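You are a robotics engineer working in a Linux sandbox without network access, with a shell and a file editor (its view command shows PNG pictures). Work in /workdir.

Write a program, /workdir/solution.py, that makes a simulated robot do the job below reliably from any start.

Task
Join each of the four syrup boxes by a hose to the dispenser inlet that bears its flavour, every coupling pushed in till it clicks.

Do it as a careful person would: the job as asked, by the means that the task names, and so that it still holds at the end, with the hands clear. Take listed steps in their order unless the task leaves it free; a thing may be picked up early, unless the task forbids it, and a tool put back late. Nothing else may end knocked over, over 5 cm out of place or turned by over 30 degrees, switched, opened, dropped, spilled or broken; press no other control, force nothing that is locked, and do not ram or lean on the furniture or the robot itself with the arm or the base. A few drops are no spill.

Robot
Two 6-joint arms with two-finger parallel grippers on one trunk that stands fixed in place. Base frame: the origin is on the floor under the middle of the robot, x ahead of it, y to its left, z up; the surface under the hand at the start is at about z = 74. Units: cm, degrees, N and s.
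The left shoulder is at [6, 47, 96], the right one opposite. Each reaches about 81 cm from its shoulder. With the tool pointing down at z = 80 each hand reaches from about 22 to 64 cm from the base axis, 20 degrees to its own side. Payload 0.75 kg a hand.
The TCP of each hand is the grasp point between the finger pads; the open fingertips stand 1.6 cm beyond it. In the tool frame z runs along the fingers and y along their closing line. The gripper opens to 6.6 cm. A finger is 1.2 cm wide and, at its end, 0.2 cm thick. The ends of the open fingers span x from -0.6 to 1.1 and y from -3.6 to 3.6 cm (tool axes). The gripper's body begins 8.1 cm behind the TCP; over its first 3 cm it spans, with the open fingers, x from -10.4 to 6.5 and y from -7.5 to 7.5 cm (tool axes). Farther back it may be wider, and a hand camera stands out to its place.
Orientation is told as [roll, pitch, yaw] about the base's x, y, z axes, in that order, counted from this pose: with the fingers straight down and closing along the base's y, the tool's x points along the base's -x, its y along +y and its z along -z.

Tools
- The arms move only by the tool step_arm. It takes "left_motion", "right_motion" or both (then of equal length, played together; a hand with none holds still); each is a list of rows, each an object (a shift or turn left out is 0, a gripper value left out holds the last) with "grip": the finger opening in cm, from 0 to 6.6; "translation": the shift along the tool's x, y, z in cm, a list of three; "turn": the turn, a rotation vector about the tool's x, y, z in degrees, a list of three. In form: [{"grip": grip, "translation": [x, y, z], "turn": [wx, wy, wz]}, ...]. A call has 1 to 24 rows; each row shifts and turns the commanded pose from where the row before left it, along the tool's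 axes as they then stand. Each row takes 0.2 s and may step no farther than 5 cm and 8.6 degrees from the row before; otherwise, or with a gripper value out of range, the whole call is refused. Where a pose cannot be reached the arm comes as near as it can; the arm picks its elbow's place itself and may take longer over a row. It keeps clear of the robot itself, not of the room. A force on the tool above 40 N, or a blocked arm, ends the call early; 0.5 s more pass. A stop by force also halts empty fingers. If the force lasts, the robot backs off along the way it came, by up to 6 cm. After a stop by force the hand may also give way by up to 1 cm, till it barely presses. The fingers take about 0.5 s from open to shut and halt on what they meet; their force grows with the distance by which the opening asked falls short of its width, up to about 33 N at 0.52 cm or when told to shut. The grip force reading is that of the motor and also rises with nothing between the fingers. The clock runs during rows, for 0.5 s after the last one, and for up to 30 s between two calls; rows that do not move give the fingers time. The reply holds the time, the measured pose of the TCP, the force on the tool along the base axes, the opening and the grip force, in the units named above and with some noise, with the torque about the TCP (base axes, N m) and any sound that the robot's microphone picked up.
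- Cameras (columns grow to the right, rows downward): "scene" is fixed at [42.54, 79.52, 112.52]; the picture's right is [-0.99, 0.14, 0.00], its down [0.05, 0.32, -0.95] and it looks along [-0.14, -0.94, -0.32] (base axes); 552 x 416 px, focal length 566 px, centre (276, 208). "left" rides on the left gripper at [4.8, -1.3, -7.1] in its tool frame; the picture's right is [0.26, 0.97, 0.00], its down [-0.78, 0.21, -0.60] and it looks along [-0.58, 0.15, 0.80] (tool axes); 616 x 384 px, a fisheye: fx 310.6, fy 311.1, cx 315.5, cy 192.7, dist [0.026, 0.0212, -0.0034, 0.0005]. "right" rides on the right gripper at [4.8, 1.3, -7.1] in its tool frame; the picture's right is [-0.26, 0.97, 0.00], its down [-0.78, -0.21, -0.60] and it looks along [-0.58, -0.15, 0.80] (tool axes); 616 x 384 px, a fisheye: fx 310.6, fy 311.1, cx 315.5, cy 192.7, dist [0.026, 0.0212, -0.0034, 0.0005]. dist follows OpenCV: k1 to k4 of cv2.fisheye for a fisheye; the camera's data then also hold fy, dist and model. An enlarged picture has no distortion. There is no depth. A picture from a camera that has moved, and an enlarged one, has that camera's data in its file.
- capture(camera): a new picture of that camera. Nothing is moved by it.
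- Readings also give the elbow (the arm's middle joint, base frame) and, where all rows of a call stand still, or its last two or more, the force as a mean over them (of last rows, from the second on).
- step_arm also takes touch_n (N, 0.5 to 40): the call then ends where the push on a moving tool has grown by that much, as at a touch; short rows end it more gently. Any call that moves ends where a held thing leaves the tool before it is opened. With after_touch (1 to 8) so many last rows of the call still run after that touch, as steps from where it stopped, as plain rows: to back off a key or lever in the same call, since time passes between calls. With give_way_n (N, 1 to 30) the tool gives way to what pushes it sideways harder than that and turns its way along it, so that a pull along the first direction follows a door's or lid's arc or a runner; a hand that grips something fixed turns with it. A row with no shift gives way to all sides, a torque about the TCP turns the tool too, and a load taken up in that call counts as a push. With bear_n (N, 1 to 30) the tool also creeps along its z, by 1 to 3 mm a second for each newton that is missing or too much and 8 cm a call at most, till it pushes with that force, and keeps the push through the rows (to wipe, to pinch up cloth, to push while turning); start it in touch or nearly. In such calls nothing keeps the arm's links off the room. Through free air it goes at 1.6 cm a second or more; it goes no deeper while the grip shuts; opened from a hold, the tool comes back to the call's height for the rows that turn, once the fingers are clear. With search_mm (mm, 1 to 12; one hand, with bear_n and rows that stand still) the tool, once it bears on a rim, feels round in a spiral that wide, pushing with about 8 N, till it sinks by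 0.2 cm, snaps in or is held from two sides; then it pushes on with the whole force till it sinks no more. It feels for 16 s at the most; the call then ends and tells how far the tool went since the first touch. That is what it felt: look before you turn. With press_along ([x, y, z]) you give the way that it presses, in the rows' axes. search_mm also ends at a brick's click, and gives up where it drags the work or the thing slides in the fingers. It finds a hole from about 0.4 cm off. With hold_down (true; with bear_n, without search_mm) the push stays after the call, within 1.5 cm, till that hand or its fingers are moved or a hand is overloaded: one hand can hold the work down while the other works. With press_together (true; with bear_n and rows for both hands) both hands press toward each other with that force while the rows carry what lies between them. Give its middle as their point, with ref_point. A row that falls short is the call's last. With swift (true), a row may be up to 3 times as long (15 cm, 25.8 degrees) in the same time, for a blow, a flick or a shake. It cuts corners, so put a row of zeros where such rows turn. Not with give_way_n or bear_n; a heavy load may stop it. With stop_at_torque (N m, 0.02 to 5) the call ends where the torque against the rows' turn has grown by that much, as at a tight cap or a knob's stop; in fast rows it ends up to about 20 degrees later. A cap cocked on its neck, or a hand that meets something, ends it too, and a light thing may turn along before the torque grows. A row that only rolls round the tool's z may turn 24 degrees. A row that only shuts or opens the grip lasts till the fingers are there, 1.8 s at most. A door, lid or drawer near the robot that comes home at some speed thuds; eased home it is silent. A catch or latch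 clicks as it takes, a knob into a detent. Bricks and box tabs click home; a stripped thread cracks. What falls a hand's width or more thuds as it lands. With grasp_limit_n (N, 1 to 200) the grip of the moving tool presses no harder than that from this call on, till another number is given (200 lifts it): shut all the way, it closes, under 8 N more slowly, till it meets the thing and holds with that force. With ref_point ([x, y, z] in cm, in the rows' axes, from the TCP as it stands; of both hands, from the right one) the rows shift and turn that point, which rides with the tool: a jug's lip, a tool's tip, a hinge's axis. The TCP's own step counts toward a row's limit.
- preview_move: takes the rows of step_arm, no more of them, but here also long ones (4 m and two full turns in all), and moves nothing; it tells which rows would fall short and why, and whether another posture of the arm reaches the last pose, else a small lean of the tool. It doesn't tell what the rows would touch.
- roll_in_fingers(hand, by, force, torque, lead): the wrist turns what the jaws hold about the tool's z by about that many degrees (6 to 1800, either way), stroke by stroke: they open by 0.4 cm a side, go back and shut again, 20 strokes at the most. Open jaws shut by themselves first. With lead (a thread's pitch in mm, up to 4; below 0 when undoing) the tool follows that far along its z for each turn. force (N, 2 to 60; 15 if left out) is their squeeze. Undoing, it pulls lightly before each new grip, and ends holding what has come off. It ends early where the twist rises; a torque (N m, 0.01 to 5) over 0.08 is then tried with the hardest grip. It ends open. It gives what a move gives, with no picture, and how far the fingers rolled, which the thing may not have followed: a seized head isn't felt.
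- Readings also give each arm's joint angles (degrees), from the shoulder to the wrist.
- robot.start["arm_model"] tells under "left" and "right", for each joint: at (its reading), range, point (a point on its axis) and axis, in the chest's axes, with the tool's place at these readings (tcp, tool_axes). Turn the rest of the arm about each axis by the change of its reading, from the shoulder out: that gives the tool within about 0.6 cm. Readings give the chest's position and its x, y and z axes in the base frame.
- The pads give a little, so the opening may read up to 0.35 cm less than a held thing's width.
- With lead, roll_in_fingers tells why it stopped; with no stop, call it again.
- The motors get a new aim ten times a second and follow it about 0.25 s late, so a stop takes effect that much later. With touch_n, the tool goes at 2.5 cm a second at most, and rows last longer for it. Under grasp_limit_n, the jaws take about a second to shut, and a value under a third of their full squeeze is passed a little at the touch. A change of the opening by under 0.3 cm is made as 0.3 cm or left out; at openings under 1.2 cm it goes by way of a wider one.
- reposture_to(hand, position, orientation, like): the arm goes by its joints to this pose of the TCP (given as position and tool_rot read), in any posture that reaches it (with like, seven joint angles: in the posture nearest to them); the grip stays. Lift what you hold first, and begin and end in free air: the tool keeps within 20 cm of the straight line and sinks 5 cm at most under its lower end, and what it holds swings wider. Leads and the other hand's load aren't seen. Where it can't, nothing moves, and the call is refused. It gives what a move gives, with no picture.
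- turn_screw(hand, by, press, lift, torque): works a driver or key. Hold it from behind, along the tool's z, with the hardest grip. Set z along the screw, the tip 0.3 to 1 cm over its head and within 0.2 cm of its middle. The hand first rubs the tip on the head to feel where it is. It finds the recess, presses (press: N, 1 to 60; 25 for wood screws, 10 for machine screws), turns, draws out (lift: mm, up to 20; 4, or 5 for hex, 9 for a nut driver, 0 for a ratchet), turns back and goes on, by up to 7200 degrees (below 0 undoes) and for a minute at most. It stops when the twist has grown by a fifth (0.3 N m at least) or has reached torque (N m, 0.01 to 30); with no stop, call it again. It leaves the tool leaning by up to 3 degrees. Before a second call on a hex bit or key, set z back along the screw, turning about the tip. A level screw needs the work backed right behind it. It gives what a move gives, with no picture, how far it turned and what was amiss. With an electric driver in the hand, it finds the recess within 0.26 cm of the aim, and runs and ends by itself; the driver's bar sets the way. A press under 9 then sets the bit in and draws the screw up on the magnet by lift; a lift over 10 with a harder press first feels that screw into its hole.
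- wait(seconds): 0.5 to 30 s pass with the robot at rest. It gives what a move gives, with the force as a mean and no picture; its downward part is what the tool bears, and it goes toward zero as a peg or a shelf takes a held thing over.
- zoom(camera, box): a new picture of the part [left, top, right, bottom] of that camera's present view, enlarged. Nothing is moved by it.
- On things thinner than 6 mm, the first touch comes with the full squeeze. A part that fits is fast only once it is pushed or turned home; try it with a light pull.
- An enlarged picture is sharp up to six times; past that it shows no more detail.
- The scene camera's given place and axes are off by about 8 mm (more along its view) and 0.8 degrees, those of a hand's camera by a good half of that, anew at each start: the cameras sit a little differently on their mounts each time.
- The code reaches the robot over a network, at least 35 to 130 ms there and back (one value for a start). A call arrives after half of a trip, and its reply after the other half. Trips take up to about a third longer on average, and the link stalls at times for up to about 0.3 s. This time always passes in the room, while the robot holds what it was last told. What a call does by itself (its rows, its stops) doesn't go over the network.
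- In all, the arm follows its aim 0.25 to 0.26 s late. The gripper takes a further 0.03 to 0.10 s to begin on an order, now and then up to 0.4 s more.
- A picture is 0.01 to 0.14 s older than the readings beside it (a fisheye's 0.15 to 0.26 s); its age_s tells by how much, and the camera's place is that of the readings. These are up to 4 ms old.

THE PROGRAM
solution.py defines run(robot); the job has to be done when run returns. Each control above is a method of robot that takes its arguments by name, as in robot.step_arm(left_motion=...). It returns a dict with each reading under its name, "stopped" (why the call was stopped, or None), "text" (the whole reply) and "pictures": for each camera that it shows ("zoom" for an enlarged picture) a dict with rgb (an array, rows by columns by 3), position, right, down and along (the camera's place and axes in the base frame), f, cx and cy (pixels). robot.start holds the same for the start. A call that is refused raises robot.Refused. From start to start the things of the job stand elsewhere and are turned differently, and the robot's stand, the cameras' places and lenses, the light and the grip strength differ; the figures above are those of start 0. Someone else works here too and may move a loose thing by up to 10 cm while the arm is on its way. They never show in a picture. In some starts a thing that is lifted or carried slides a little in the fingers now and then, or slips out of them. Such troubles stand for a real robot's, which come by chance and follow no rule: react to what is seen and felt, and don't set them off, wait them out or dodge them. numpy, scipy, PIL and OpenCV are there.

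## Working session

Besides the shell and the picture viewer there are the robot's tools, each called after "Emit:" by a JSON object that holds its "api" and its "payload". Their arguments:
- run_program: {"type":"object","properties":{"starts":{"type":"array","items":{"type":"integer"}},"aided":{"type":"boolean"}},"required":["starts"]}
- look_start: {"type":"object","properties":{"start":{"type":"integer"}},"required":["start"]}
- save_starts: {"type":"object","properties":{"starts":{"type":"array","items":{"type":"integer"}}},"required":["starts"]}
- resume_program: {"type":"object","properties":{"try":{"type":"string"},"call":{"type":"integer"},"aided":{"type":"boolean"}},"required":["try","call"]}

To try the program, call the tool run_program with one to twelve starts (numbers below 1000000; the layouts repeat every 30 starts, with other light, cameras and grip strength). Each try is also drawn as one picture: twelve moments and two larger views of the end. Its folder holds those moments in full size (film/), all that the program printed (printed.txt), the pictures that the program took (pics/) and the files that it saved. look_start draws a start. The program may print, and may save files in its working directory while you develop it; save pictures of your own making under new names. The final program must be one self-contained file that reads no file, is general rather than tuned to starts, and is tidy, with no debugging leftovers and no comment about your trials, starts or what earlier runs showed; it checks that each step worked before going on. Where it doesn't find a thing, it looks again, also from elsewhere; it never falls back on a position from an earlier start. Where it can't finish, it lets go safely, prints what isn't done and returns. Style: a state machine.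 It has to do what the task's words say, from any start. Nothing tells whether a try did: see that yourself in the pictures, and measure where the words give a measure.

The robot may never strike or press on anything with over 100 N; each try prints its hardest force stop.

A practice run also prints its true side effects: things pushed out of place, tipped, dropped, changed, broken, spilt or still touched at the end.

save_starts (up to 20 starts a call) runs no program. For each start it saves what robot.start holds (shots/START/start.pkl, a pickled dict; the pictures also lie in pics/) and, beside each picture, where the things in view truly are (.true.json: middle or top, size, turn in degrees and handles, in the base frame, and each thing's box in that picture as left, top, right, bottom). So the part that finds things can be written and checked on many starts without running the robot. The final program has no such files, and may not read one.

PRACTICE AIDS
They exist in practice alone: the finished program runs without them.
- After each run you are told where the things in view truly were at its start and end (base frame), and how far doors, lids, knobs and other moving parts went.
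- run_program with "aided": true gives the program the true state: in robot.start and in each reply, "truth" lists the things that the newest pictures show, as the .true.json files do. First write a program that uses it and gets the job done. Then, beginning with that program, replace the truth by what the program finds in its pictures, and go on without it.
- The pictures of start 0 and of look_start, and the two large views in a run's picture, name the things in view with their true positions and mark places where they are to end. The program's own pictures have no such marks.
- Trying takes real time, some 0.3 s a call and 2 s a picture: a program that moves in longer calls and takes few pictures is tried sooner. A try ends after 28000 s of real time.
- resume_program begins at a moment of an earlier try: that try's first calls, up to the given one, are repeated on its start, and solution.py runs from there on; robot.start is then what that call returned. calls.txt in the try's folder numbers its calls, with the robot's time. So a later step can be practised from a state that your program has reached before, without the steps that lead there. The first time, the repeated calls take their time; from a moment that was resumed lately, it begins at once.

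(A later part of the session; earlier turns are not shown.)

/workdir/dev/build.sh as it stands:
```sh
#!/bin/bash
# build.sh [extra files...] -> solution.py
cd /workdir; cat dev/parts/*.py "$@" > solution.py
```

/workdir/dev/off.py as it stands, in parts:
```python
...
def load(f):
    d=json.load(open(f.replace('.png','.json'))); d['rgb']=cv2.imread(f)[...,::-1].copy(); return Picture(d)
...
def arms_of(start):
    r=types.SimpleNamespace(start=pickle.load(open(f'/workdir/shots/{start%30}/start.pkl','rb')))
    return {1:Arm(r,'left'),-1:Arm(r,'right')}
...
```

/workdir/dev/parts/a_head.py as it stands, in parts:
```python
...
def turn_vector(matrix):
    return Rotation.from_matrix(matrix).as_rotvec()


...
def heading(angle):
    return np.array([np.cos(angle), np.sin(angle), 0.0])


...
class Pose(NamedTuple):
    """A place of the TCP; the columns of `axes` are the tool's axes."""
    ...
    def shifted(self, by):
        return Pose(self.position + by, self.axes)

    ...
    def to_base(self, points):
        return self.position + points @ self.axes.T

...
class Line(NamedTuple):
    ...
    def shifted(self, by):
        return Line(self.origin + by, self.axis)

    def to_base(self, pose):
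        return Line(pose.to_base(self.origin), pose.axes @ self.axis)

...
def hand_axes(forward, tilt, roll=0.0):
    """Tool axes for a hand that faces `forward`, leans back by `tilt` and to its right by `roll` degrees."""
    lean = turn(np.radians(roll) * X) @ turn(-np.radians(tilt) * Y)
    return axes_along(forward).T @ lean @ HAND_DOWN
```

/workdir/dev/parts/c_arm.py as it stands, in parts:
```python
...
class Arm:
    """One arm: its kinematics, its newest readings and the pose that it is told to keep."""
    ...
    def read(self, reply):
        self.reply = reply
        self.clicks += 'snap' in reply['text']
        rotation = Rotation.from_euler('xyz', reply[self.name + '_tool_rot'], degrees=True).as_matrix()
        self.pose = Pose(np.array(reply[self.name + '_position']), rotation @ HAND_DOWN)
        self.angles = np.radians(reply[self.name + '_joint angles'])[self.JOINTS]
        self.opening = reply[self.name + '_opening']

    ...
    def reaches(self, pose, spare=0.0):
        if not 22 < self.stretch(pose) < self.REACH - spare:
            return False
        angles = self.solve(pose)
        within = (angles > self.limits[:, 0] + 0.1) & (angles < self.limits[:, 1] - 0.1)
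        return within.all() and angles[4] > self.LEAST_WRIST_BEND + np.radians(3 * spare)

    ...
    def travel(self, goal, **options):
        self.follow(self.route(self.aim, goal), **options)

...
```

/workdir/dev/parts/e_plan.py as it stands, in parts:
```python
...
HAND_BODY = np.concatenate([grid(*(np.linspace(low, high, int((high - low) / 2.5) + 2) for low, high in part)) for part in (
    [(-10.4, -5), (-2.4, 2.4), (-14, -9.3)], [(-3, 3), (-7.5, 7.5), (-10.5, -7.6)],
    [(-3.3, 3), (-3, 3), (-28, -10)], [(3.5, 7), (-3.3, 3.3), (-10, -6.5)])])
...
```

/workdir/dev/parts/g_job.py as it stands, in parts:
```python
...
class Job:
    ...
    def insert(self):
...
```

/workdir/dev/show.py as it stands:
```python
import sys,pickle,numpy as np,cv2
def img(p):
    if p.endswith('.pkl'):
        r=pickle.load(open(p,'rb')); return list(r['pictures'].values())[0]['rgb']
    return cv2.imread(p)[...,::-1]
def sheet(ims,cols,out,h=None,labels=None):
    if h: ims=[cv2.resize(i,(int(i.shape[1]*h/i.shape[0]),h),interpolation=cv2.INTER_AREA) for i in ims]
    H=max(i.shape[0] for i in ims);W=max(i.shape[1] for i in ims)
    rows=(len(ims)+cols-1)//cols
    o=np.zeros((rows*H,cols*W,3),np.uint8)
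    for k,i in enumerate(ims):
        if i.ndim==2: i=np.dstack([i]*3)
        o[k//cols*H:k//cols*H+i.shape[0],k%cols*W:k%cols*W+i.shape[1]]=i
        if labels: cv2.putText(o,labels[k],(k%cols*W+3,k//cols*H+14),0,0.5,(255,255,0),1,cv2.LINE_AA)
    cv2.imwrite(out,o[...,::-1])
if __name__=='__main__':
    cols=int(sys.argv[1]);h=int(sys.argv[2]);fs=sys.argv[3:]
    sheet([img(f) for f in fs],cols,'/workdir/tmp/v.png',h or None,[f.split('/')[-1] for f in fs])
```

View /workdir/runs/027_start3/film.png

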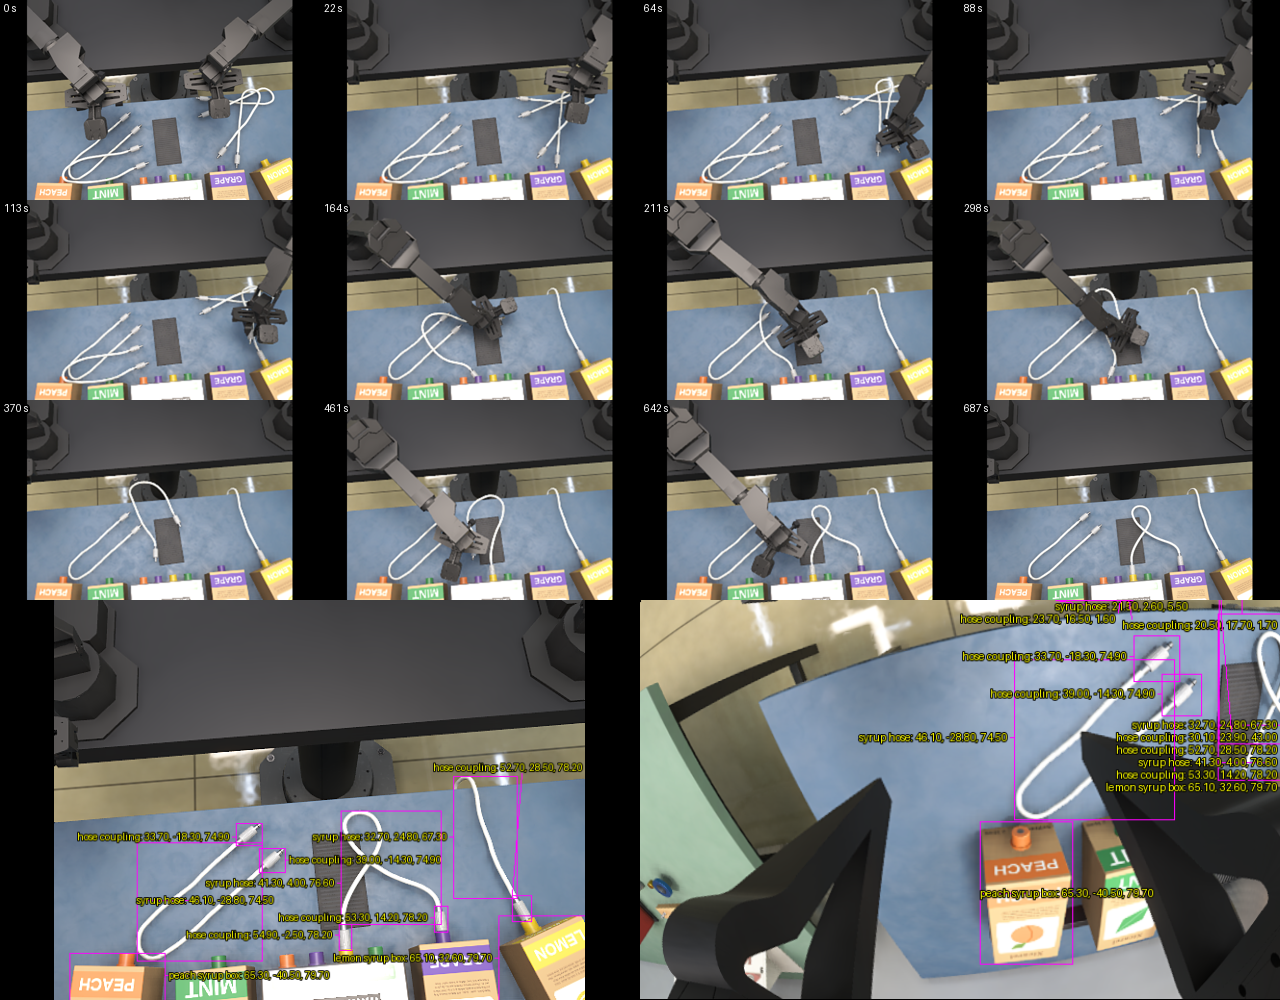

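```bash
cd /workdir; ls shots/3 shots/3/pics; python3 - <<'E'
import json
for f in ('scene','left'):
    t=json.load(open(f'/workdir/shots/3/pics/000_{f}.true.json'))
    t=t if isinstance(t,list) else t['things']
    for x in t:
        if 'hose' in x['name']: print({k:v for k,v in x.items()}); 
    print()
    break
E
ls tmp/*.png | head -50
```

```text
shots/3:
pics
start.pkl

shots/3/pics:
000_left.json
000_left.png
000_left.true.json
000_right.json
000_right.png
000_right.true.json
000_scene.json
000_scene.png
000_scene.true.json
{'name': 'syrup hose', 'centre': [31.1, 27.1, 75.0], 'corners': [[28.0, 37.7, 74.8], [29.7, 14.5, 74.8], [34.7, 14.3, 74.9], [32.2, 38.2, 74.4]], 'top_z': 76.0, 'box': [420, 182, 514, 219]}
{'name': 'hose coupling', 'centre': [29.2, 11.9, 75.0], 'size': [1.8, 1.8, 5.7], 'yaw': -171.0, 'tilt': 94, 'foot_top_z': [73.7, 76.3], 'box': [350, 200, 382, 211]}
{'name': 'hose coupling', 'centre': [35.4, 11.8, 74.9], 'size': [1.8, 1.8, 5.7], 'yaw': -166.0, 'tilt': 90, 'foot_top_z': [73.8, 75.9], 'box': [355, 230, 379, 245]}
{'name': 'syrup hose', 'centre': [38.1, 25.9, 75.4], 'corners': [[27.8, 28.6, 75.5], [48.0, 17.8, 74.9], [50.6, 21.6, 74.8], [28.8, 32.8, 76.3]], 'top_z': 76.4, 'box': [414, 185, 486, 317]}
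{'name': 'hose coupling', 'centre': [49.8, 15.9, 74.9], 'size': [1.8, 1.8, 5.7], 'yaw': 44.0, 'tilt': 90, 'foot_top_z': [73.9, 75.9], 'box': [394, 302, 418, 330]}
{'name': 'hose coupling', 'centre': [53.1, 20.9, 75.0], 'size': [1.8, 1.8, 5.7], 'yaw': 53.0, 'tilt': 94, 'foot_top_z': [73.8, 76.2], 'box': [431, 316, 443, 350]}
{'name': 'syrup hose', 'centre': [46.1, -28.8, 74.5], 'corners': [[35.5, -20.3, 74.9], [50.7, -38.7, 74.4], [54.7, -36.8, 74.4], [40.6, -16.4, 74.9]], 'top_z': 74.9, 'box': [85, 253, 216, 375]}
{'name': 'hose coupling', 'centre': [33.9, -18.2, 74.9], 'size': [1.8, 1.8, 5.7], 'yaw': -144.0, 'tilt': 90, 'foot_top_z': [74.0, 75.8], 'box': [190, 232, 216, 256]}
{'name': 'hose coupling', 'centre': [39.0, -14.3, 74.9], 'size': [1.8, 1.8, 5.7], 'yaw': -143.0, 'tilt': 90, 'foot_top_z': [74.0, 75.8], 'box': [213, 258, 240, 283]}
{'name': 'syrup hose', 'centre': [52.0, -28.3, 77.9], 'corners': [[46.5, -17.4, 74.9], [50.6, -38.4, 77.2], [54.7, -38.3, 80.7], [52.7, -15.6, 74.9]], 'top_z': 82.2, 'box': [72, 313, 223, 382]}
{'name': 'hose coupling', 'centre': [45.8, -14.8, 74.9], 'size': [1.8, 1.8, 5.7], 'yaw': 15.0, 'tilt': 90, 'foot_top_z': [74.0, 75.8], 'box': [209, 301, 242, 317]}
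{'name': 'hose coupling', 'centre': [52.0, -13.1, 74.9], 'size': [1.8, 1.8, 5.7], 'yaw': 13.0, 'tilt': 90, 'foot_top_z': [74.0, 75.8], 'box': [221, 336, 254, 353]}

tmp/m0.png
tmp/m12.png
tmp/m16.png
tmp/m20.png
tmp/m24.png
tmp/m28.png
tmp/m4.png
tmp/m8.png
tmp/s20.png
tmp/s8.png
tmp/v.png
```

```bash
cd /workdir; cat > tmp/lay.py <<'E'
import json,glob,numpy as np,cv2,sys
sys.path.insert(0,'dev')
from show import sheet
ims=[];labs=[]
for s in range(30):
    im=np.full((48*4,100*4,3),255,np.uint8); things={}
    allt=[]
    for f in ('scene','left','right'):
        t=json.load(open(f'/workdir/shots/{s}/pics/000_{f}.true.json')); t=t if isinstance(t,list) else t['things']; allt+=t
    d=[t for t in allt if 'disp' in t['name']][0]; xf=d['centre'][0]-11.6; yd=d['centre'][1]
    px=lambda p:(int((50-(p[1]-yd))*4),int((xf+8-p[0])*4))
    cv2.line(im,px((xf-30,yd-50)),px((xf-30,yd+50)),(0,0,255),1)
    cv2.circle(im,px((xf-20,0)),3,(0,160,0),-1)
    for t in allt:
        if t['name']=='syrup hose':
            k=np.array(t['corners']); cv2.polylines(im,[np.array([px(p) for p in k])],True,(150,150,150),1)
            cv2.putText(im,f"{t['top_z']-74:.0f}",px(t['centre']),0,.4,(255,0,0),1)
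        if 'coupling' in t['name']: cv2.circle(im,px(t['centre']),4,(0,0,0),-1)
        if 'box' in t['name']:
            a=np.radians(t['yaw']+90); p=np.array(t['centre'][:2])-11.6*np.array([np.cos(a),np.sin(a)]); cv2.line(im,px(p),px(t['centre']),(255,128,0),3)
    cv2.rectangle(im,px((xf,yd+10)),px((xf+8,yd-10)),(0,0,0),1)
    cv2.putText(im,f'{s} xf{xf:.0f} yd{yd:.0f}',(3,185),0,.45,(0,0,0),1)
    ims.append(im)
sheet(ims,5,'tmp/v.png')
E
python3 tmp/lay.py
```

```text
Traceback (most recent call last):
  File "/workdir/tmp/lay.py", line 10, in <module>
    d=[t for t in allt if 'disp' in t['name']][0]; xf=d['centre'][0]-11.6; yd=d['centre'][1]
      ~~~~~~~~~~~~~~~~~~~~~~~~~~~~~~~~~~~~~~~~^^^
IndexError: list index out of range
```

```bash
cd /workdir; sed -i "s/    d=\[t for t in allt if 'disp' in t\['name'\]\]\[0\]; xf=d\['centre'\]\[0\]-11.6; yd=d\['centre'\]\[1\]/    d=[t for t in allt if 'disp' in t['name']]; m=[t for t in allt if 'mat' in t['name']]; xf,yd=(d[0]['centre'][0]-11.6,d[0]['centre'][1]) if d else (m[0]['centre'][0]+11.9,m[0]['centre'][1])/" tmp/lay.py; python3 tmp/lay.py && echo ok
```

```text
ok
```

View /workdir/tmp/v.png

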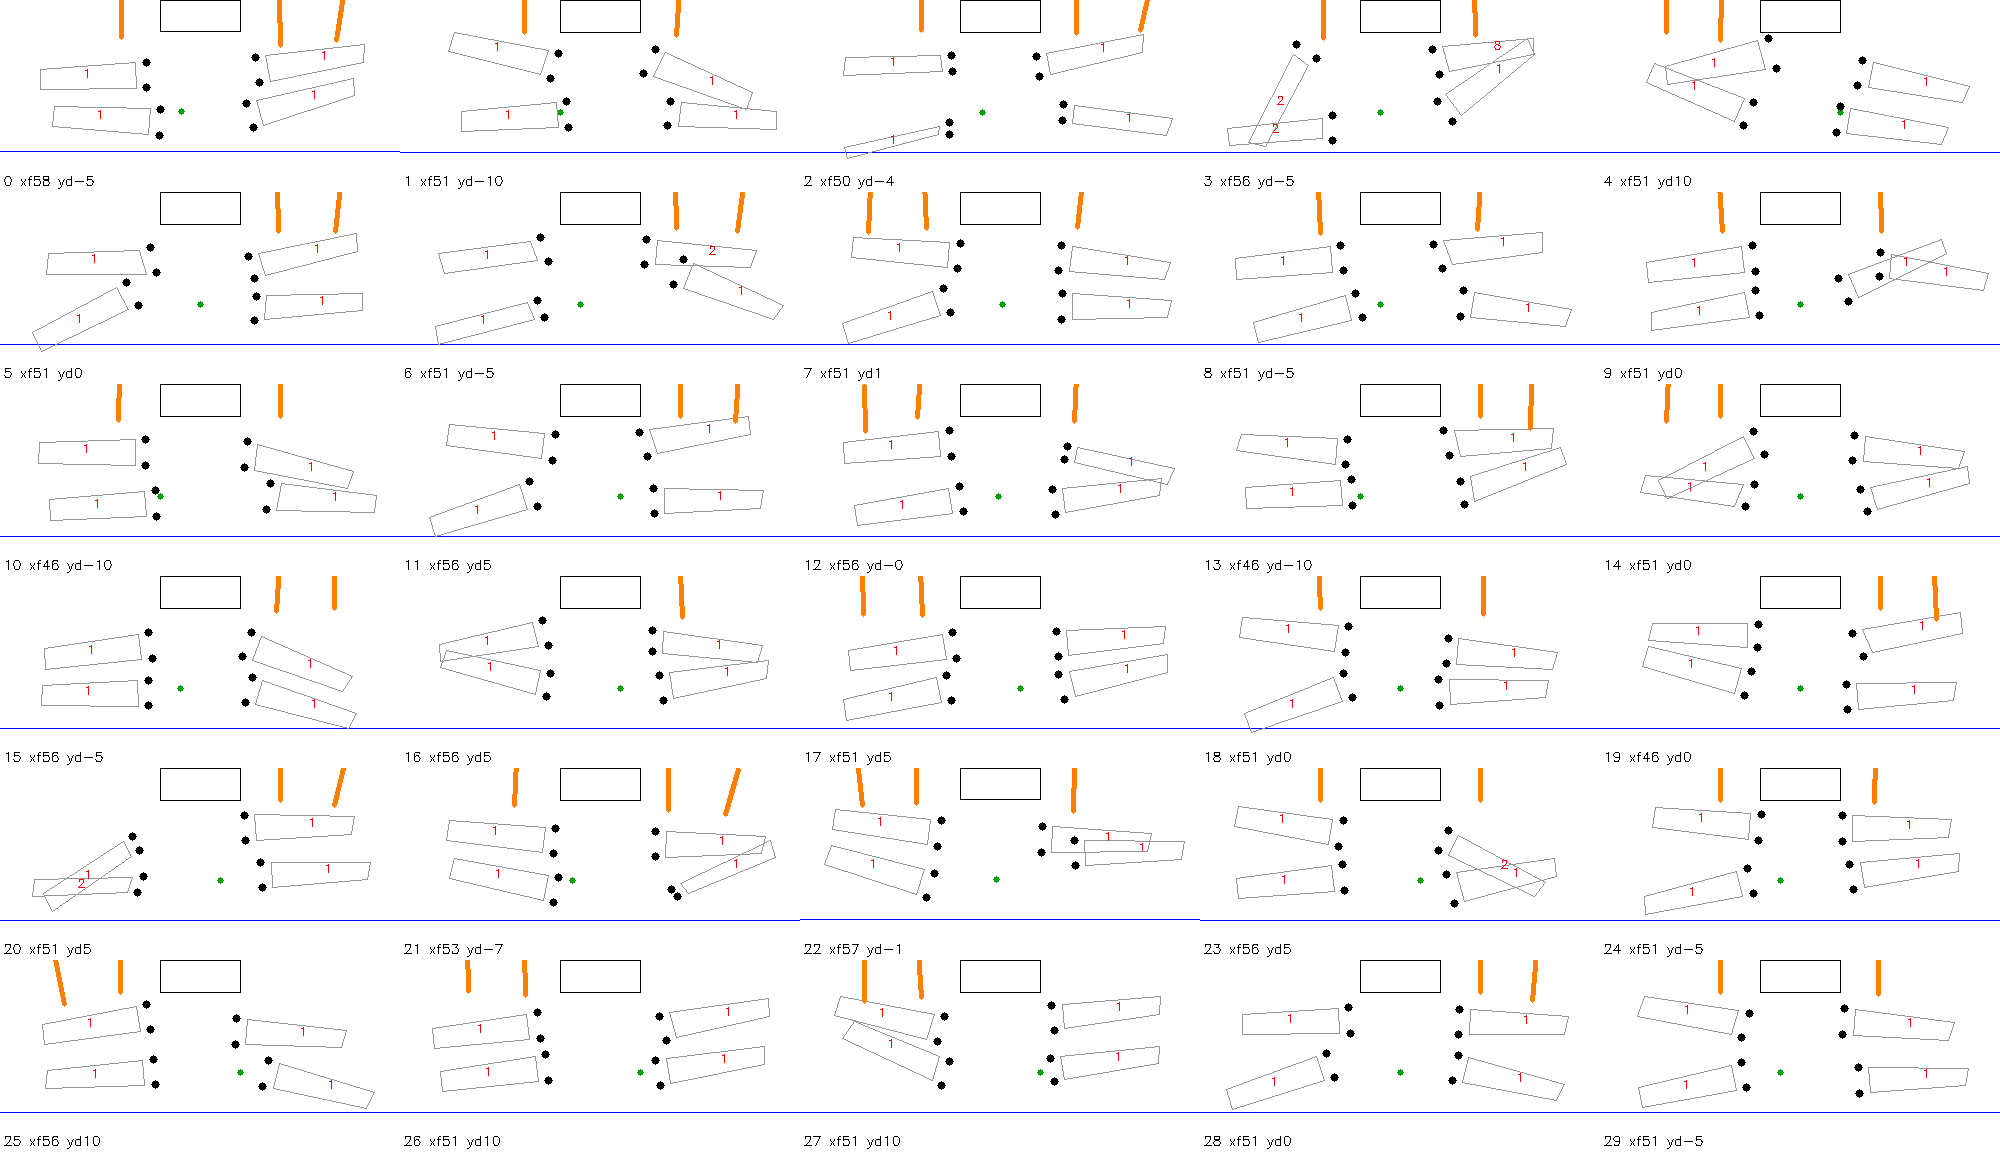

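```bash
cd /workdir; grep -h -A12 "^STOP" runs/027_start14/log.txt | grep -v "^left_\|^right_\|^chest\|^time" | cut -c1-400 | head -40; python3 - <<'E'
import pickle,numpy as np
for s in range(0,30,3):
    d=pickle.load(open(f'/workdir/shots/{s}/start.pkl','rb')); m=d['arm_model']['left']
    print(s,d['chest position'],np.round(m['point'][1],1), np.round(d['arm_model']['right']['point'][1],1))
print(m)
E
```

```text
STOP left time: 119.6
--
STOP right time: 699.3
--
STOP right time: 725.0
--
STOP right time: 748.8
0 [-0.01, -0.01, 95.98] [ 6. 47.  0.] [  6. -47.   0.]
3 [-0.0, 0.0, 96.0] [ 6. 47.  0.] [  6. -47.   0.]
6 [-0.0, 0.03, 96.01] [ 6. 47.  0.] [  6. -47.   0.]
9 [-0.02, 0.0, 96.01] [ 6. 47.  0.] [  6. -47.   0.]
12 [-0.01, 0.0, 95.98] [ 6. 47.  0.] [  6. -47.   0.]
15 [-0.02, 0.0, 96.0] [ 6. 47.  0.] [  6. -47.   0.]
18 [-0.02, -0.01, 96.0] [ 6. 47.  0.] [  6. -47.   0.]
21 [0.01, 0.03, 96.0] [ 6. 47.  0.] [  6. -47.   0.]
24 [0.0, -0.0, 96.0] [ 6. 47.  0.] [  6. -47.   0.]
27 [0.0, -0.01, 95.99] [ 6. 47.  0.] [  6. -47.   0.]
{'at': [9.47, 5.8, 0.0, 85.83, -0.11, 89.47, 9.42], 'range': [[-175.0, 175.0], [-104.0, 70.0], [0.0, 0.0], [2.0, 178.0], [-175.0, 175.0], [-105.0, 126.0], [-175.0, 175.0]], 'point': [[6.0, 47.0, -4.8], [6.0, 47.0, 0.0], [6.0, 47.0, 0.0], [14.84, 45.53, 29.24], [34.55, 42.24, 28.67], [44.41, 40.59, 28.39], [44.22, 40.64, 17.92]], 'axis': [[0.0, 0.0, -1.0], [0.1646, 0.9864, 0.0], [0.0, 0.0, 0.0], [0.1646, 0.9864, 0.0], [-0.986, 0.1645, 0.0285], [0.1646, 0.9864, 0.0019], [0.0186, -0.005, 0.9998]], 'slides': [False, False, False, False, False, False, False], 'tcp': [44.05, 40.69, 8.42], 'tool_axes': [[-0.9998, 0.0001, 0.0178], [0.0002, 1.0, 0.005], [-0.0178, 0.005, -0.9998]]}
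```

```bash
cd /workdir; grep -h -A24 "^STOP" runs/027_start14/log.txt | sed -n '26,52p' | cut -c1-330 | grep -v "^left_\|^right_\|^chest"; cat > tmp/probe.py <<'E'

def run(robot):
    arm = Arm(robot, 'left'); other = Arm(robot, 'right')
    other.travel(Pose(np.array([30, -42, 104.]), hand_axes(X, 0)))
    res = []
    for head, tilt, roll, y, z in itertools.product((-120, -90, -45, 0, 45), (0, 30), (0, 18, -18), (0, 13, 26), (76, 89)):
        start = Pose(np.array([38., y, z]), hand_axes(heading(np.radians(head)), tilt, roll))
        if not arm.reaches(start.shifted(-8 * X)): continue
        rows = [{'translation': list((start.position - arm.aim.position) @ arm.aim.axes), 'turn': list(np.degrees(turn_vector(arm.aim.axes.T @ start.axes)))}]
        rows += [{'translation': list(-X @ start.axes)}] * 23
        r = robot.preview_move(left_motion=rows)
        res.append(((head, tilt, roll, y, z), {k: v for k, v in r.items() if k != 'pictures'}))
    pickle.dump(res, open('probe.pkl', 'wb'))
    print(len(res), res[0][1]['text'])
E
dev/build.sh dev/dbg.py tmp/probe.py
```

```text
--
STOP right time: 699.3
right hand out of reach, approached as far as the arm can: row 15 (row 15: the arm would meet the robot's body; short by 2.5 cm and 0.0 degrees)
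right joints allow a turn about the tool's z of: [300.0, -50.0]
SETBACK pick a pose is out of reach #155
[699] release #155
[702] look #155
  survey s156 #156
--
```

Emit:
{"api": "run_program", "payload": {"starts": [0]}}

```text
start 0: the program ran to its end; ended at 12 s after 164 calls; force stops 0; side effects: none; picture: runs/028_start0/film.png
truly, at the start (base frame, cm): syrup hose middle [36.1, 21.2, 74.5]; hose coupling middle [31.9, 5.6, 74.9], turned 175.0 degrees; hose coupling middle [38.3, 5.2, 74.9], turned 173.0 degrees; syrup hose middle [46.3, 24.6, 74.5]; hose coupling middle [43.7, 8.7, 74.9], turned -179.0 degrees; hose coupling middle [50.1, 8.9, 74.9], turned 179.0 degrees; syrup hose middle [41.1, -32.2, 74.5]; hose coupling middle [33.7, -17.9, 74.9], turned -165.0 degrees; hose coupling middle [39.8, -16.1, 74.9], turned -166.0 degrees; syrup hose middle [50.7, -34.6, 74.5]; hose coupling middle [45.0, -19.5, 74.9], turned -171.0 degrees; hose coupling middle [51.3, -18.4, 74.9], turned -173.0 degrees; drip mat middle [45.8, -4.6, 74.2], turned -91.0 degrees; mint syrup box middle [66.0, -24.5, 79.7], turned -89.0 degrees; grape syrup box middle [67.9, 15.0, 79.7], turned -90.0 degrees; peach syrup box middle [67.0, -40.4, 79.7], turned -98.0 degrees
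truly, at the end (base frame, cm): syrup hose middle [36.1, 21.2, 74.5]; hose coupling middle [31.9, 5.6, 74.9], turned 175.0 degrees; hose coupling middle [38.3, 5.2, 74.9], turned 173.0 degrees; syrup hose middle [46.3, 24.6, 74.5]; hose coupling middle [43.7, 8.7, 74.9], turned -179.0 degrees; hose coupling middle [50.1, 8.9, 74.9], turned 179.0 degrees; syrup hose middle [41.1, -32.2, 74.5]; hose coupling middle [33.7, -17.9, 74.9], turned -165.0 degrees; hose coupling middle [39.8, -16.1, 74.9], turned -166.0 degrees; syrup hose middle [50.7, -34.6, 74.5]; hose coupling middle [45.0, -19.5, 74.9], turned -171.0 degrees; hose coupling middle [51.3, -18.4, 74.9], turned -173.0 degrees; drip mat middle [45.8, -4.6, 74.2], turned -91.0 degrees; grape syrup box middle [67.9, 15.0, 79.7], turned -90.0 degrees; lemon syrup box middle [66.7, 28.4, 79.7], turned -93.0 degrees; syrup dispenser middle [67.9, -5.0, 89.0], turned -90.0 degrees
163 left hand would fall short: row 16, 17, 18, 19, 20, 21, 22, 23, 24 (row 16: the arm would meet the robot's body; short by 1.0 cm and 0.0 degrees; no clear posture reaches the last pose from here)
```

```bash
cd /workdir; cat > tmp/t20.py <<'E'
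exec(open('dev/off.py').read())
import re
res=pickle.load(open('runs/028_start0/probe.pkl','rb'))
arm=arms_of(0)[1]
rows=[]
for (head,tilt,roll,y,z),r in res:
    m=re.search(r'\(row (\d+): ([^;]*);',r['text'])
    if m is None: x=None; why='none'
    else:
        sh=re.search(r'short by ([\d.]+) cm',r['text']); x=38-(int(m.group(1))-1); why=m.group(2)
    if roll==0 or 'body' not in why: 
        rows.append((head,tilt,roll,y,z,x,why[-10:]))
import collections
T=collections.defaultdict(list)
for h,t,ro,y,z,x,w in rows:
    if ro==0: T[h,t].append(f'y{y}z{z}:{x}'+('' if 'body' in w else '*'))
for k,v in T.items(): print(k,' '.join(v))
print(collections.Counter(w for *_,w in rows))
E
python3 tmp/t20.py
```

```text
(-120, 0) y0z76:23 y0z89:None* y13z76:23 y13z89:None* y26z76:23 y26z89:None*
(-120, 30) y0z76:22 y0z89:None* y13z76:22 y13z89:None* y26z76:22 y26z89:None*
(-90, 0) y0z76:23 y0z89:None* y13z76:23 y13z89:None* y26z76:23 y26z89:None*
(-90, 30) y0z76:24 y0z89:None* y13z76:24 y13z89:None* y26z76:24 y26z89:None*
(-45, 0) y0z76:23 y0z89:None* y13z76:23 y13z89:None* y26z76:23 y26z89:None*
(-45, 30) y0z76:26 y0z89:None* y13z89:None* y26z89:None*
(0, 0) y0z76:19 y0z89:None* y13z76:19 y13z89:None* y26z76:22 y26z89:None*
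(0, 30) y0z76:26 y0z89:None* y13z76:26 y13z89:None* y26z76:26 y26z89:None*
(45, 0) y0z76:23 y0z89:None* y13z76:23 y13z89:None* y26z76:23 y26z89:None*
(45, 30) y0z76:26 y0z89:None* y13z76:26 y13z89:None* y26z76:26 y26z89:None*
Counter({'none': 85, "bot's body": 28, ' shoulder)': 3, ' stretched': 1})
```

```bash
cd /workdir; cat >> tmp/t20.py <<'E'
data=[]
for (head,tilt,roll,y,z),r in res:
    m=re.search(r'\(row (\d+): ([^;]*);',r['text'])
    if m and 'body' in m.group(2): data.append((head,tilt,roll,y,z,38-(int(m.group(1))-1)+0.5))
for top in (86,87,88,89,90,91):
  for name,B in (('all',HAND_BODY),('nocam',HAND_BODY[~((HAND_BODY[:,0]>3.2))])):
    v=[]
    for h,t,ro,y,z,x in data:
        P=Pose(np.array([x,y,z]),hand_axes(heading(np.radians(h)),t,ro)).to_base(B); v.append(P[P[:,2]<top,0].min())
    print(top,name,np.round(np.percentile(v,[0,10,50,90,100]),1))
T=collections.defaultdict(list)
for h,t,ro,y,z,x in data:
    if y==13: T[h,t].append((ro,x))
print(dict(T))
for s in range(30):
    allt=[]
    for f in ('scene','left','right'):
        t=json.load(open(f'/workdir/shots/{s}/pics/000_{f}.true.json')); t=t if isinstance(t,list) else t['things']; allt+=t
    c=sorted({tuple(t['centre'][:2]) for t in allt if 'coupling' in t['name']})
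    if c[0][0]<26: print(s,[x for x in c if x[0]<26])
E
python3 tmp/t20.py | tail -n +12
```

```text
86 all [12.5 15.4 16.  17.  17.7]
86 nocam [14.6 15.6 16.2 17.7 20.5]
87 all [12.5 15.4 16.  17.  17.1]
87 nocam [14.6 15.6 16.2 17.6 20.5]
88 all [12.5 15.4 15.9 17.  17.1]
88 nocam [14.6 15.5 16.  17.1 20.5]
89 all [12.5 15.4 15.9 17.  17.1]
89 nocam [14.6 15.5 16.  17.1 20.5]
90 all [12.5 14.4 15.9 17.  17.1]
90 nocam [14.4 14.7 16.  17.1 20.5]
91 all [12.5 14.4 15.9 17.  17.1]
91 nocam [14.4 14.5 16.  17.1 20.5]
{(-120, 0): [(0, 23.5), (18, 26.5), (-18, 21.5)], (-120, 30): [(0, 22.5), (18, 24.5), (-18, 20.5)], (-90, 0): [(0, 23.5), (18, 27.5), (-18, 21.5)], (-90, 30): [(0, 24.5), (-18, 21.5)], (-45, 0): [(0, 23.5), (18, 25.5), (-18, 22.5)], (-45, 30): [(18, 28.5), (-18, 24.5)], (0, 0): [(0, 19.5), (18, 22.5), (-18, 21.5)], (0, 30): [(0, 26.5), (18, 26.5), (-18, 26.5)], (45, 0): [(0, 23.5), (18, 21.5), (-18, 25.5)], (45, 30): [(0, 26.5), (18, 23.5), (-18, 28.5)]}
2 [(24.6, 8.3)]
10 [(21.3, 0.8), (22.8, -26.5)]
13 [(23.9, 1.8), (24.1, -26.2)]
19 [(20.9, -11.9), (24.3, 13.8)]
```

```bash
cd /workdir; python3 dev/show.py 4 330 $(ls runs/027_start8/*_map.jpg | tail -1) $(ls runs/027_start27/*_map.jpg | tail -13 | head -11) && echo ok
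```

```text
ok
```

View /workdir/tmp/v.png

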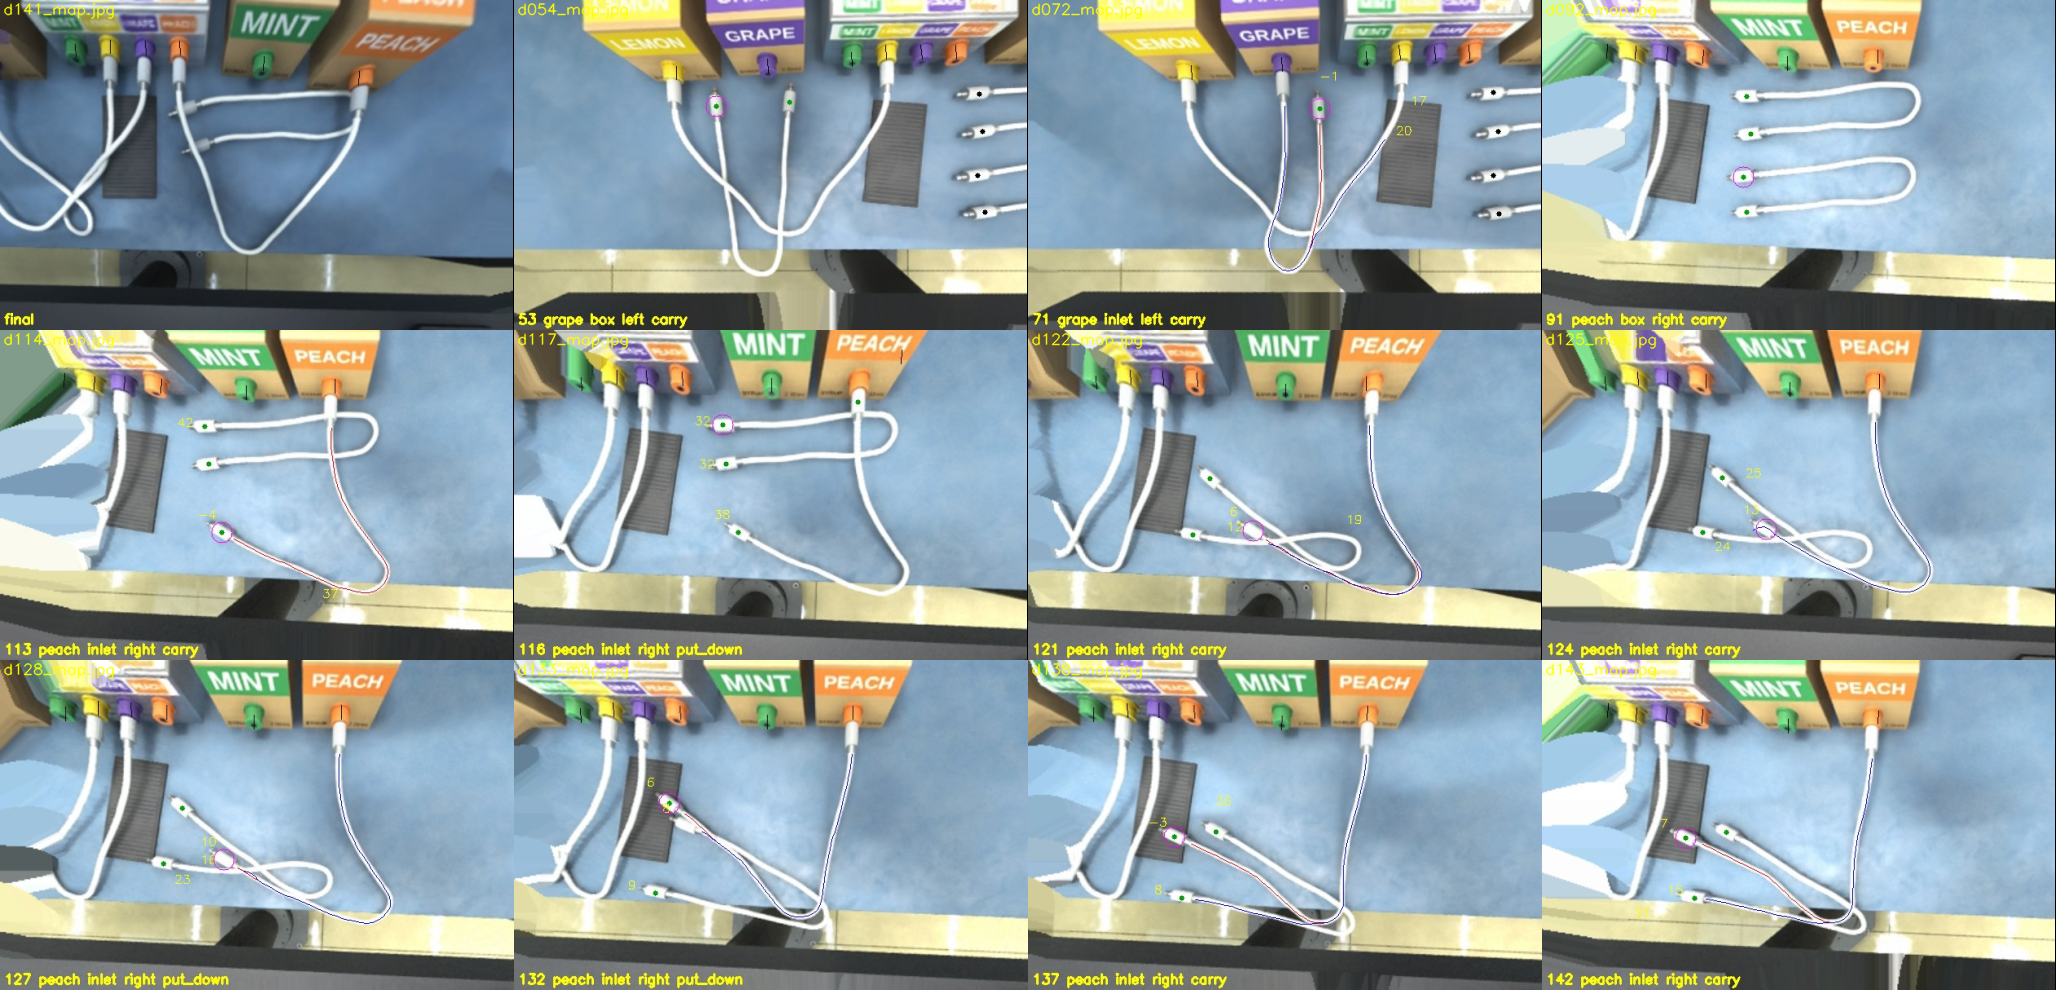

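```bash
cd /workdir; ls runs/027_start3/d03[4-9]* runs/027_start3/d040* runs/027_start3/d05[4-7]* runs/027_start3/d07[0-3]* | tr '\n' ' '; grep -n "#3[4-9]$\|#40$\|#5[0-7]$" runs/027_start3/log.txt | cut -c1-170; python3 dev/show.py 4 400 runs/027_start3/d040* runs/027_start3/d05[4-7]* runs/027_start3/d073* runs/027_start14/d080* runs/027_start27/d030* && echo ok
```

```text
runs/027_start3/d034_above.jpg runs/027_start3/d035_loc_C.jpg runs/027_start3/d036_loc_C.jpg runs/027_start3/d037_loc_S.jpg runs/027_start3/d038_loc_S.jpg runs/027_start3/d039_loc_S.jpg runs/027_start3/d040_loc_C.jpg runs/027_start3/d054_ref_S.jpg runs/027_start3/d055_ref_C.jpg runs/027_start3/d056_ref_S.jpg runs/027_start3/d057_loc_S.jpg runs/027_start3/d070_ref_S.jpg runs/027_start3/d071_ref_C.jpg runs/027_start3/d072_ref_S.jpg runs/027_start3/d073_loc_S.jpg 81:  lying [-1.16 -0.95  0.1 ] [-0.11 -0.99 -0.03] 0.87 #35
82:  lying [-0.09 -0.01 -0.09] [-0.11 -0.99 -0.02] 0.86 #36
83:  down [-0.17  0.13 -0.11] #36
84:  opening 1.67 #36
85:[205] carry #36
86:  fit L([64.87 -3.82 76.69] [ 1.    0.02 -0.04]) 0.26 #37
87:  spot [5.13 0.17 0.  ] None #37
88:  fit L([61.08  1.51 79.9 ] [ 0.97  0.21 -0.09]) 0.18 #38
89:  spot [4.66 5.14 0.  ] None #38
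90:  fit L([56.16 -1.23 78.86] [ 1.   -0.    0.03]) 0.81 #39
91:  spot [0.12 3.14 0.  ] L([56.16 -1.23 78.86] [ 1.   -0.    0.03]) #39
92:  held L([-0.94  0.48  1.45] [ 0.69 -0.02 -0.72]) 0.50 #40
93:  roll (np.float64(3.015729615046572), np.float64(12.5)) place 1.70 #40
94:SETBACK carry the fingers are too near the tip #40
95:[218] put_down #40
96:  rest L([35.71  9.19 74.9 ] [-0.26 -0.97 -0.  ]) Grasp(place=3.3, tilt=35, roll=0, opening=2.7, backward=False) #40
97:  laid [ 0.01 -0.56 -0.05] #40
98:[228] release #40
99:[232] look #40
118:  held L([-1.71 -0.01  3.09] [ 0.78  0.02 -0.62]) 0.85 #50
119:  socket L([55.62 -1.11 78.39] [1.   0.02 0.02]) 0.93 tip -2.72 0.79 [-0.11 -0.95] #52
120:  held L([-1.69 -0.09  3.11] [ 0.78  0.02 -0.62]) 0.93 #53
121:  socket L([55.63 -1.11 78.38] [1.   0.02 0.02]) 0.96 tip -1.53 0.59 [-0.01  0.29] #54
122:  held L([-1.67 -0.02  3.09] [ 0.78  0.02 -0.62]) 0.80 #55
123:SETBACK insert the socket is lost from sight #57
124:[286] put_down #57
125:  rest L([44.3   4.19 74.9 ] [-0.5  -0.87 -0.  ]) Grasp(place=3.3, tilt=35, roll=10, opening=2.7, backward=False) #57
126:  laid [-0.36 -0.01  0.35] #57
127:[298] release #57
128:[302] look #57
ok
```

View /workdir/tmp/v.png

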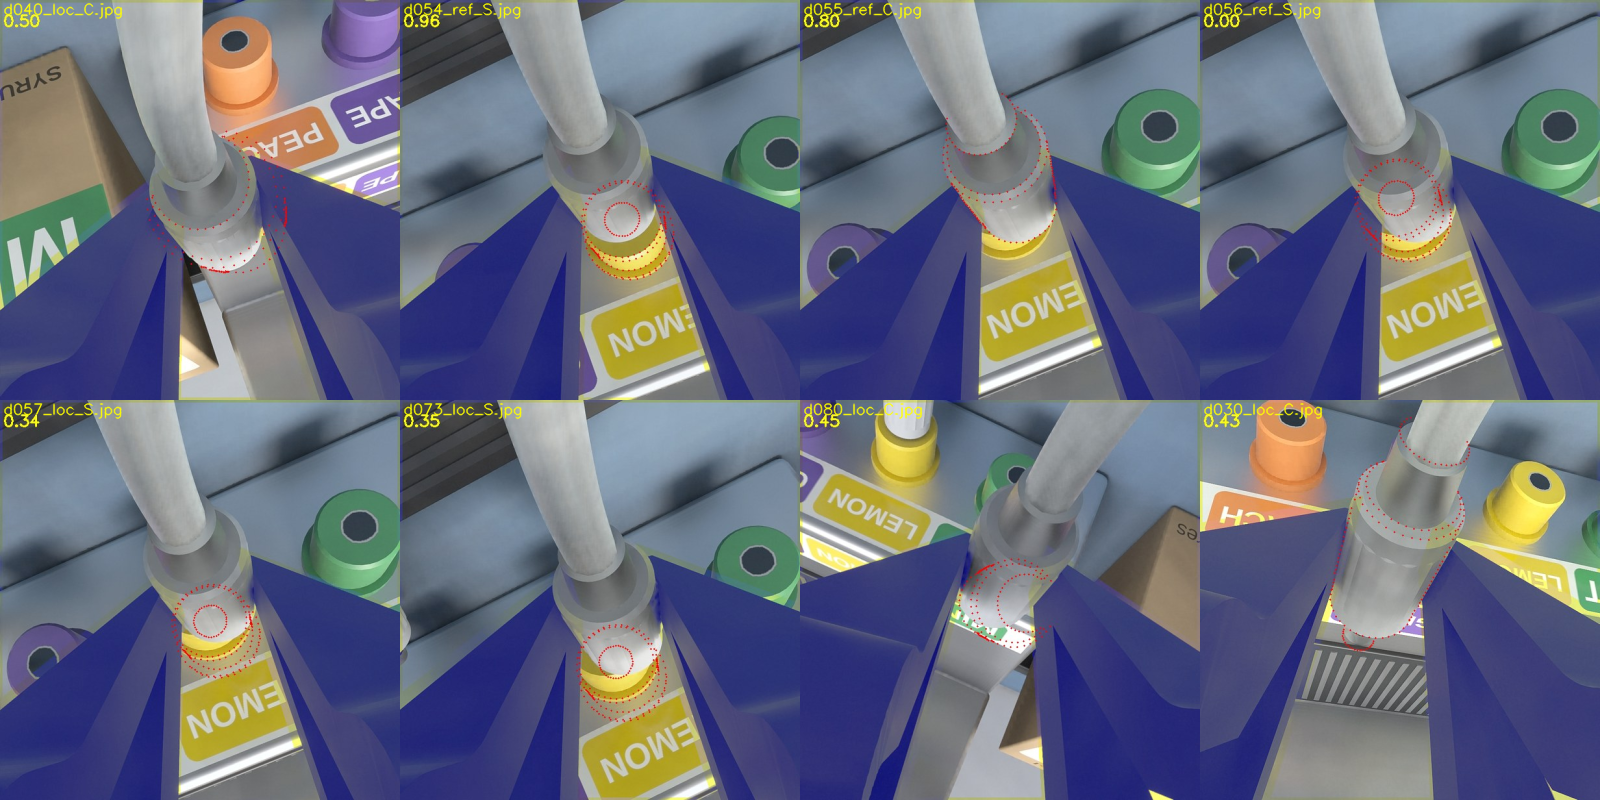

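```bash
cd /workdir; for s in 0 8 14 22; do echo == $s; grep -A12 "^  rest" runs/027_start$s/log.txt | grep "rest\|plan\|above\|target" | sed 's/np.float64//g; s/Grasp(place=//; s/opening=//; s/backward=//' | cut -c1-150; done; cat tmp/t12.py
```

```text
== 0
  rest L([41.35  0.03 74.9 ] [-0.97  0.26 -0.  ]) 3.3, tilt=0, roll=-10, 2.7, False) #29
  target ('lemon', 'inlet') {('right', 25): (2.9), ('right', 35): (1.6)} #30
  plan 6.64 left L([41.04  0.23 74.9 ] [-0.61  0.79  0.  ]) 3.3, tilt=25, roll=0, 3.4, False) put_down  #30
  above 0 0 [-0.4 -1.6  0. ] 0.96 #31
  rest L([36.7 -7.9 74.9] [-0.5   0.87 -0.  ]) 3.3, tilt=25, roll=0, 2.7, False) #34
  target ('lemon', 'inlet') {('right', 25): (3.0), ('right', 35): (1.6)} #35
  plan 2.28 right L([37.79 -5.69 74.9 ] [-0.38  0.92  0.  ]) 3.3, tilt=25, roll=18, 3.4, False) carry  #35
  above 0 0 [-0.6 -1.6  0. ] 0.75 #36
  rest L([ 36.05 -10.91  74.9 ] [-0.26  0.97 -0.  ]) 4.1, tilt=25, roll=0, 2.7, False) #54
  target ('lemon', 'inlet') {('right', 25): (3.4), ('right', 35): (1.8)} #55
  plan 4.55 right L([37.85 -7.91 74.9 ] [-0.26  0.97  0.  ]) 3.3, tilt=25, roll=18, 3.4, False) carry  #55
  above 0 0 [-0.8 -2.4  0. ] 0.62 #56
== 8
  rest L([37.09 -5.91 74.9 ] [-0.87  0.5  -0.  ]) 3.3, tilt=25, roll=0, 2.7, False) #69
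  target ('grape', 'inlet') {('right', 25): (0.0), ('right', 35): (0.0)} #70
  plan 6.58 right L([ 38.   -11.84  74.9 ] [-0.5   0.87  0.  ]) 3.3, tilt=25, roll=0, 3.4, False) carry  #70
  above 0 0 [-0.   5.6  0. ] 0.59 #71
== 14
  rest L([36.89 -1.63 74.9 ] [-0.97  0.26 -0.  ]) 3.3, tilt=0, roll=0, 2.7, False) #72
  target ('grape', 'inlet') {('left', 25): (4.0), ('left', 35): (1.9), ('right', 25): (1.1), ('right', 35): (0.4)} #73
  plan 6.43 left L([36.19 -6.   74.9 ] [-0.38  0.92  0.  ]) 3.3, tilt=35, roll=-10, 3.4, False) carry  #73
  above 0 0 [-0.   0.2  0. ] 0.75 #74
  rest L([ 30.2  -11.33  74.9 ] [-0.26  0.97 -0.  ]) 3.3, tilt=35, roll=-10, 2.7, False) #80
  target ('grape', 'inlet') {('left', 25): (4.0), ('left', 35): (1.9), ('right', 25): (1.0), ('right', 35): (0.4)} #81
  plan 11.69 left L([29.75 -9.6  74.9 ] [0. 1. 0.]) 3.3, tilt=25, roll=0, 3.4, False) put_down doubtful #81
  above 0 12 [ 0.4 -0.8  0. ] 0.89 #82
  rest L([ 38.4  -12.68  74.9 ] [-0.5   0.87 -0.  ]) 3.3, tilt=25, roll=0, 2.7, False) #85
  target ('grape', 'inlet') {('left', 25): (4.1), ('left', 35): (2.3), ('right', 25): (1.0), ('right', 35): (0.4)} #86
  plan 3.95 left L([36.81 -8.93 74.9 ] [-0.13  0.99  0.  ]) 3.3, tilt=35, roll=0, 3.4, False) carry  #86
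  above 12 0 [-0.  -0.6  0. ] 0.92 #87
== 22
  rest L([40.    0.48 74.9 ] [-1. -0. -0.]) 3.3, tilt=25, roll=0, 2.7, False) #168
  target ('mint', 'inlet') {('left', 25): (0.7), ('left', 35): (0.2)} #169
  plan 6.87 right L([36.05  4.98 74.9 ] [-0. -1.  0.]) 3.3, tilt=25, roll=0, 3.4, False) put_down  #169
  above 0 0 [ 0.4 -1.4  0. ] 0.93 #170
  rest L([36.35 14.07 74.9 ] [-0.26 -0.97 -0.  ]) 3.3, tilt=25, roll=-10, 2.7, False) #173
  target ('mint', 'inlet') {('left', 25): (0.7), ('left', 35): (0.2)} #174
  plan 23.83 right L([ 54.57 -35.41  74.9 ] [-0.93  0.37 -0.  ]) 6.6, tilt=25, roll=0, 3.4, False) put_down doubtful #174
  above 0 0 [-0.   0.2  0. ] 0.87 #175
exec(open('/workdir/dev/off.py').read())
for r in (3,14,27,8,22):
    A=arms_of(r); job=Job.__new__(Job); job.__init__(types.SimpleNamespace(start=A[1].robot.start,Refused=KeyError))
    def ss(side):
        V=views_of(f'runs/024_start{r}/survey.pkl','left' if side>0 else 'right'); join_views(V)
        s=Survey.__new__(Survey); s.side=side; s.read(V,{},set()); job.surveys[side]=s; return s
    job.survey_side=ss; job.use=lambda a: setattr(job,'arm',a)
    job.find_the_sockets(); print('==',r,[ (round(s.table_edge(),1),s.dispenser,len(s.own)) for s in job.surveys.values()])
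    for k in job.order:
        job.target=k; t=time.time()
        if k[1]=='box' and k[0] in('lemon','peach'): job.choose(); print(time.time()-t)
        else: print(k,{(a.name,t):np.round(plugging_roll(a,job.survey,k,job.expected_socket(a),nominal_hold(t),1) or 0,1) for a in A.values() for t in (25,35)})
    t=time.time(); print(*resting_place(job.survey,A[-1],Grasp(),A[1],job.coupling,job.survey.sockets['mint','box'],8),time.time()-t)
    print([ [A[1].reaches(Pose(np.array(sp)-ax@A[1].camera,ax)) for ax in [turn(-p*Y)@hand_axes(heading(np.radians(-15)),0) for p in np.radians([-31,25])]] for sp in Survey.SPOTS])
```

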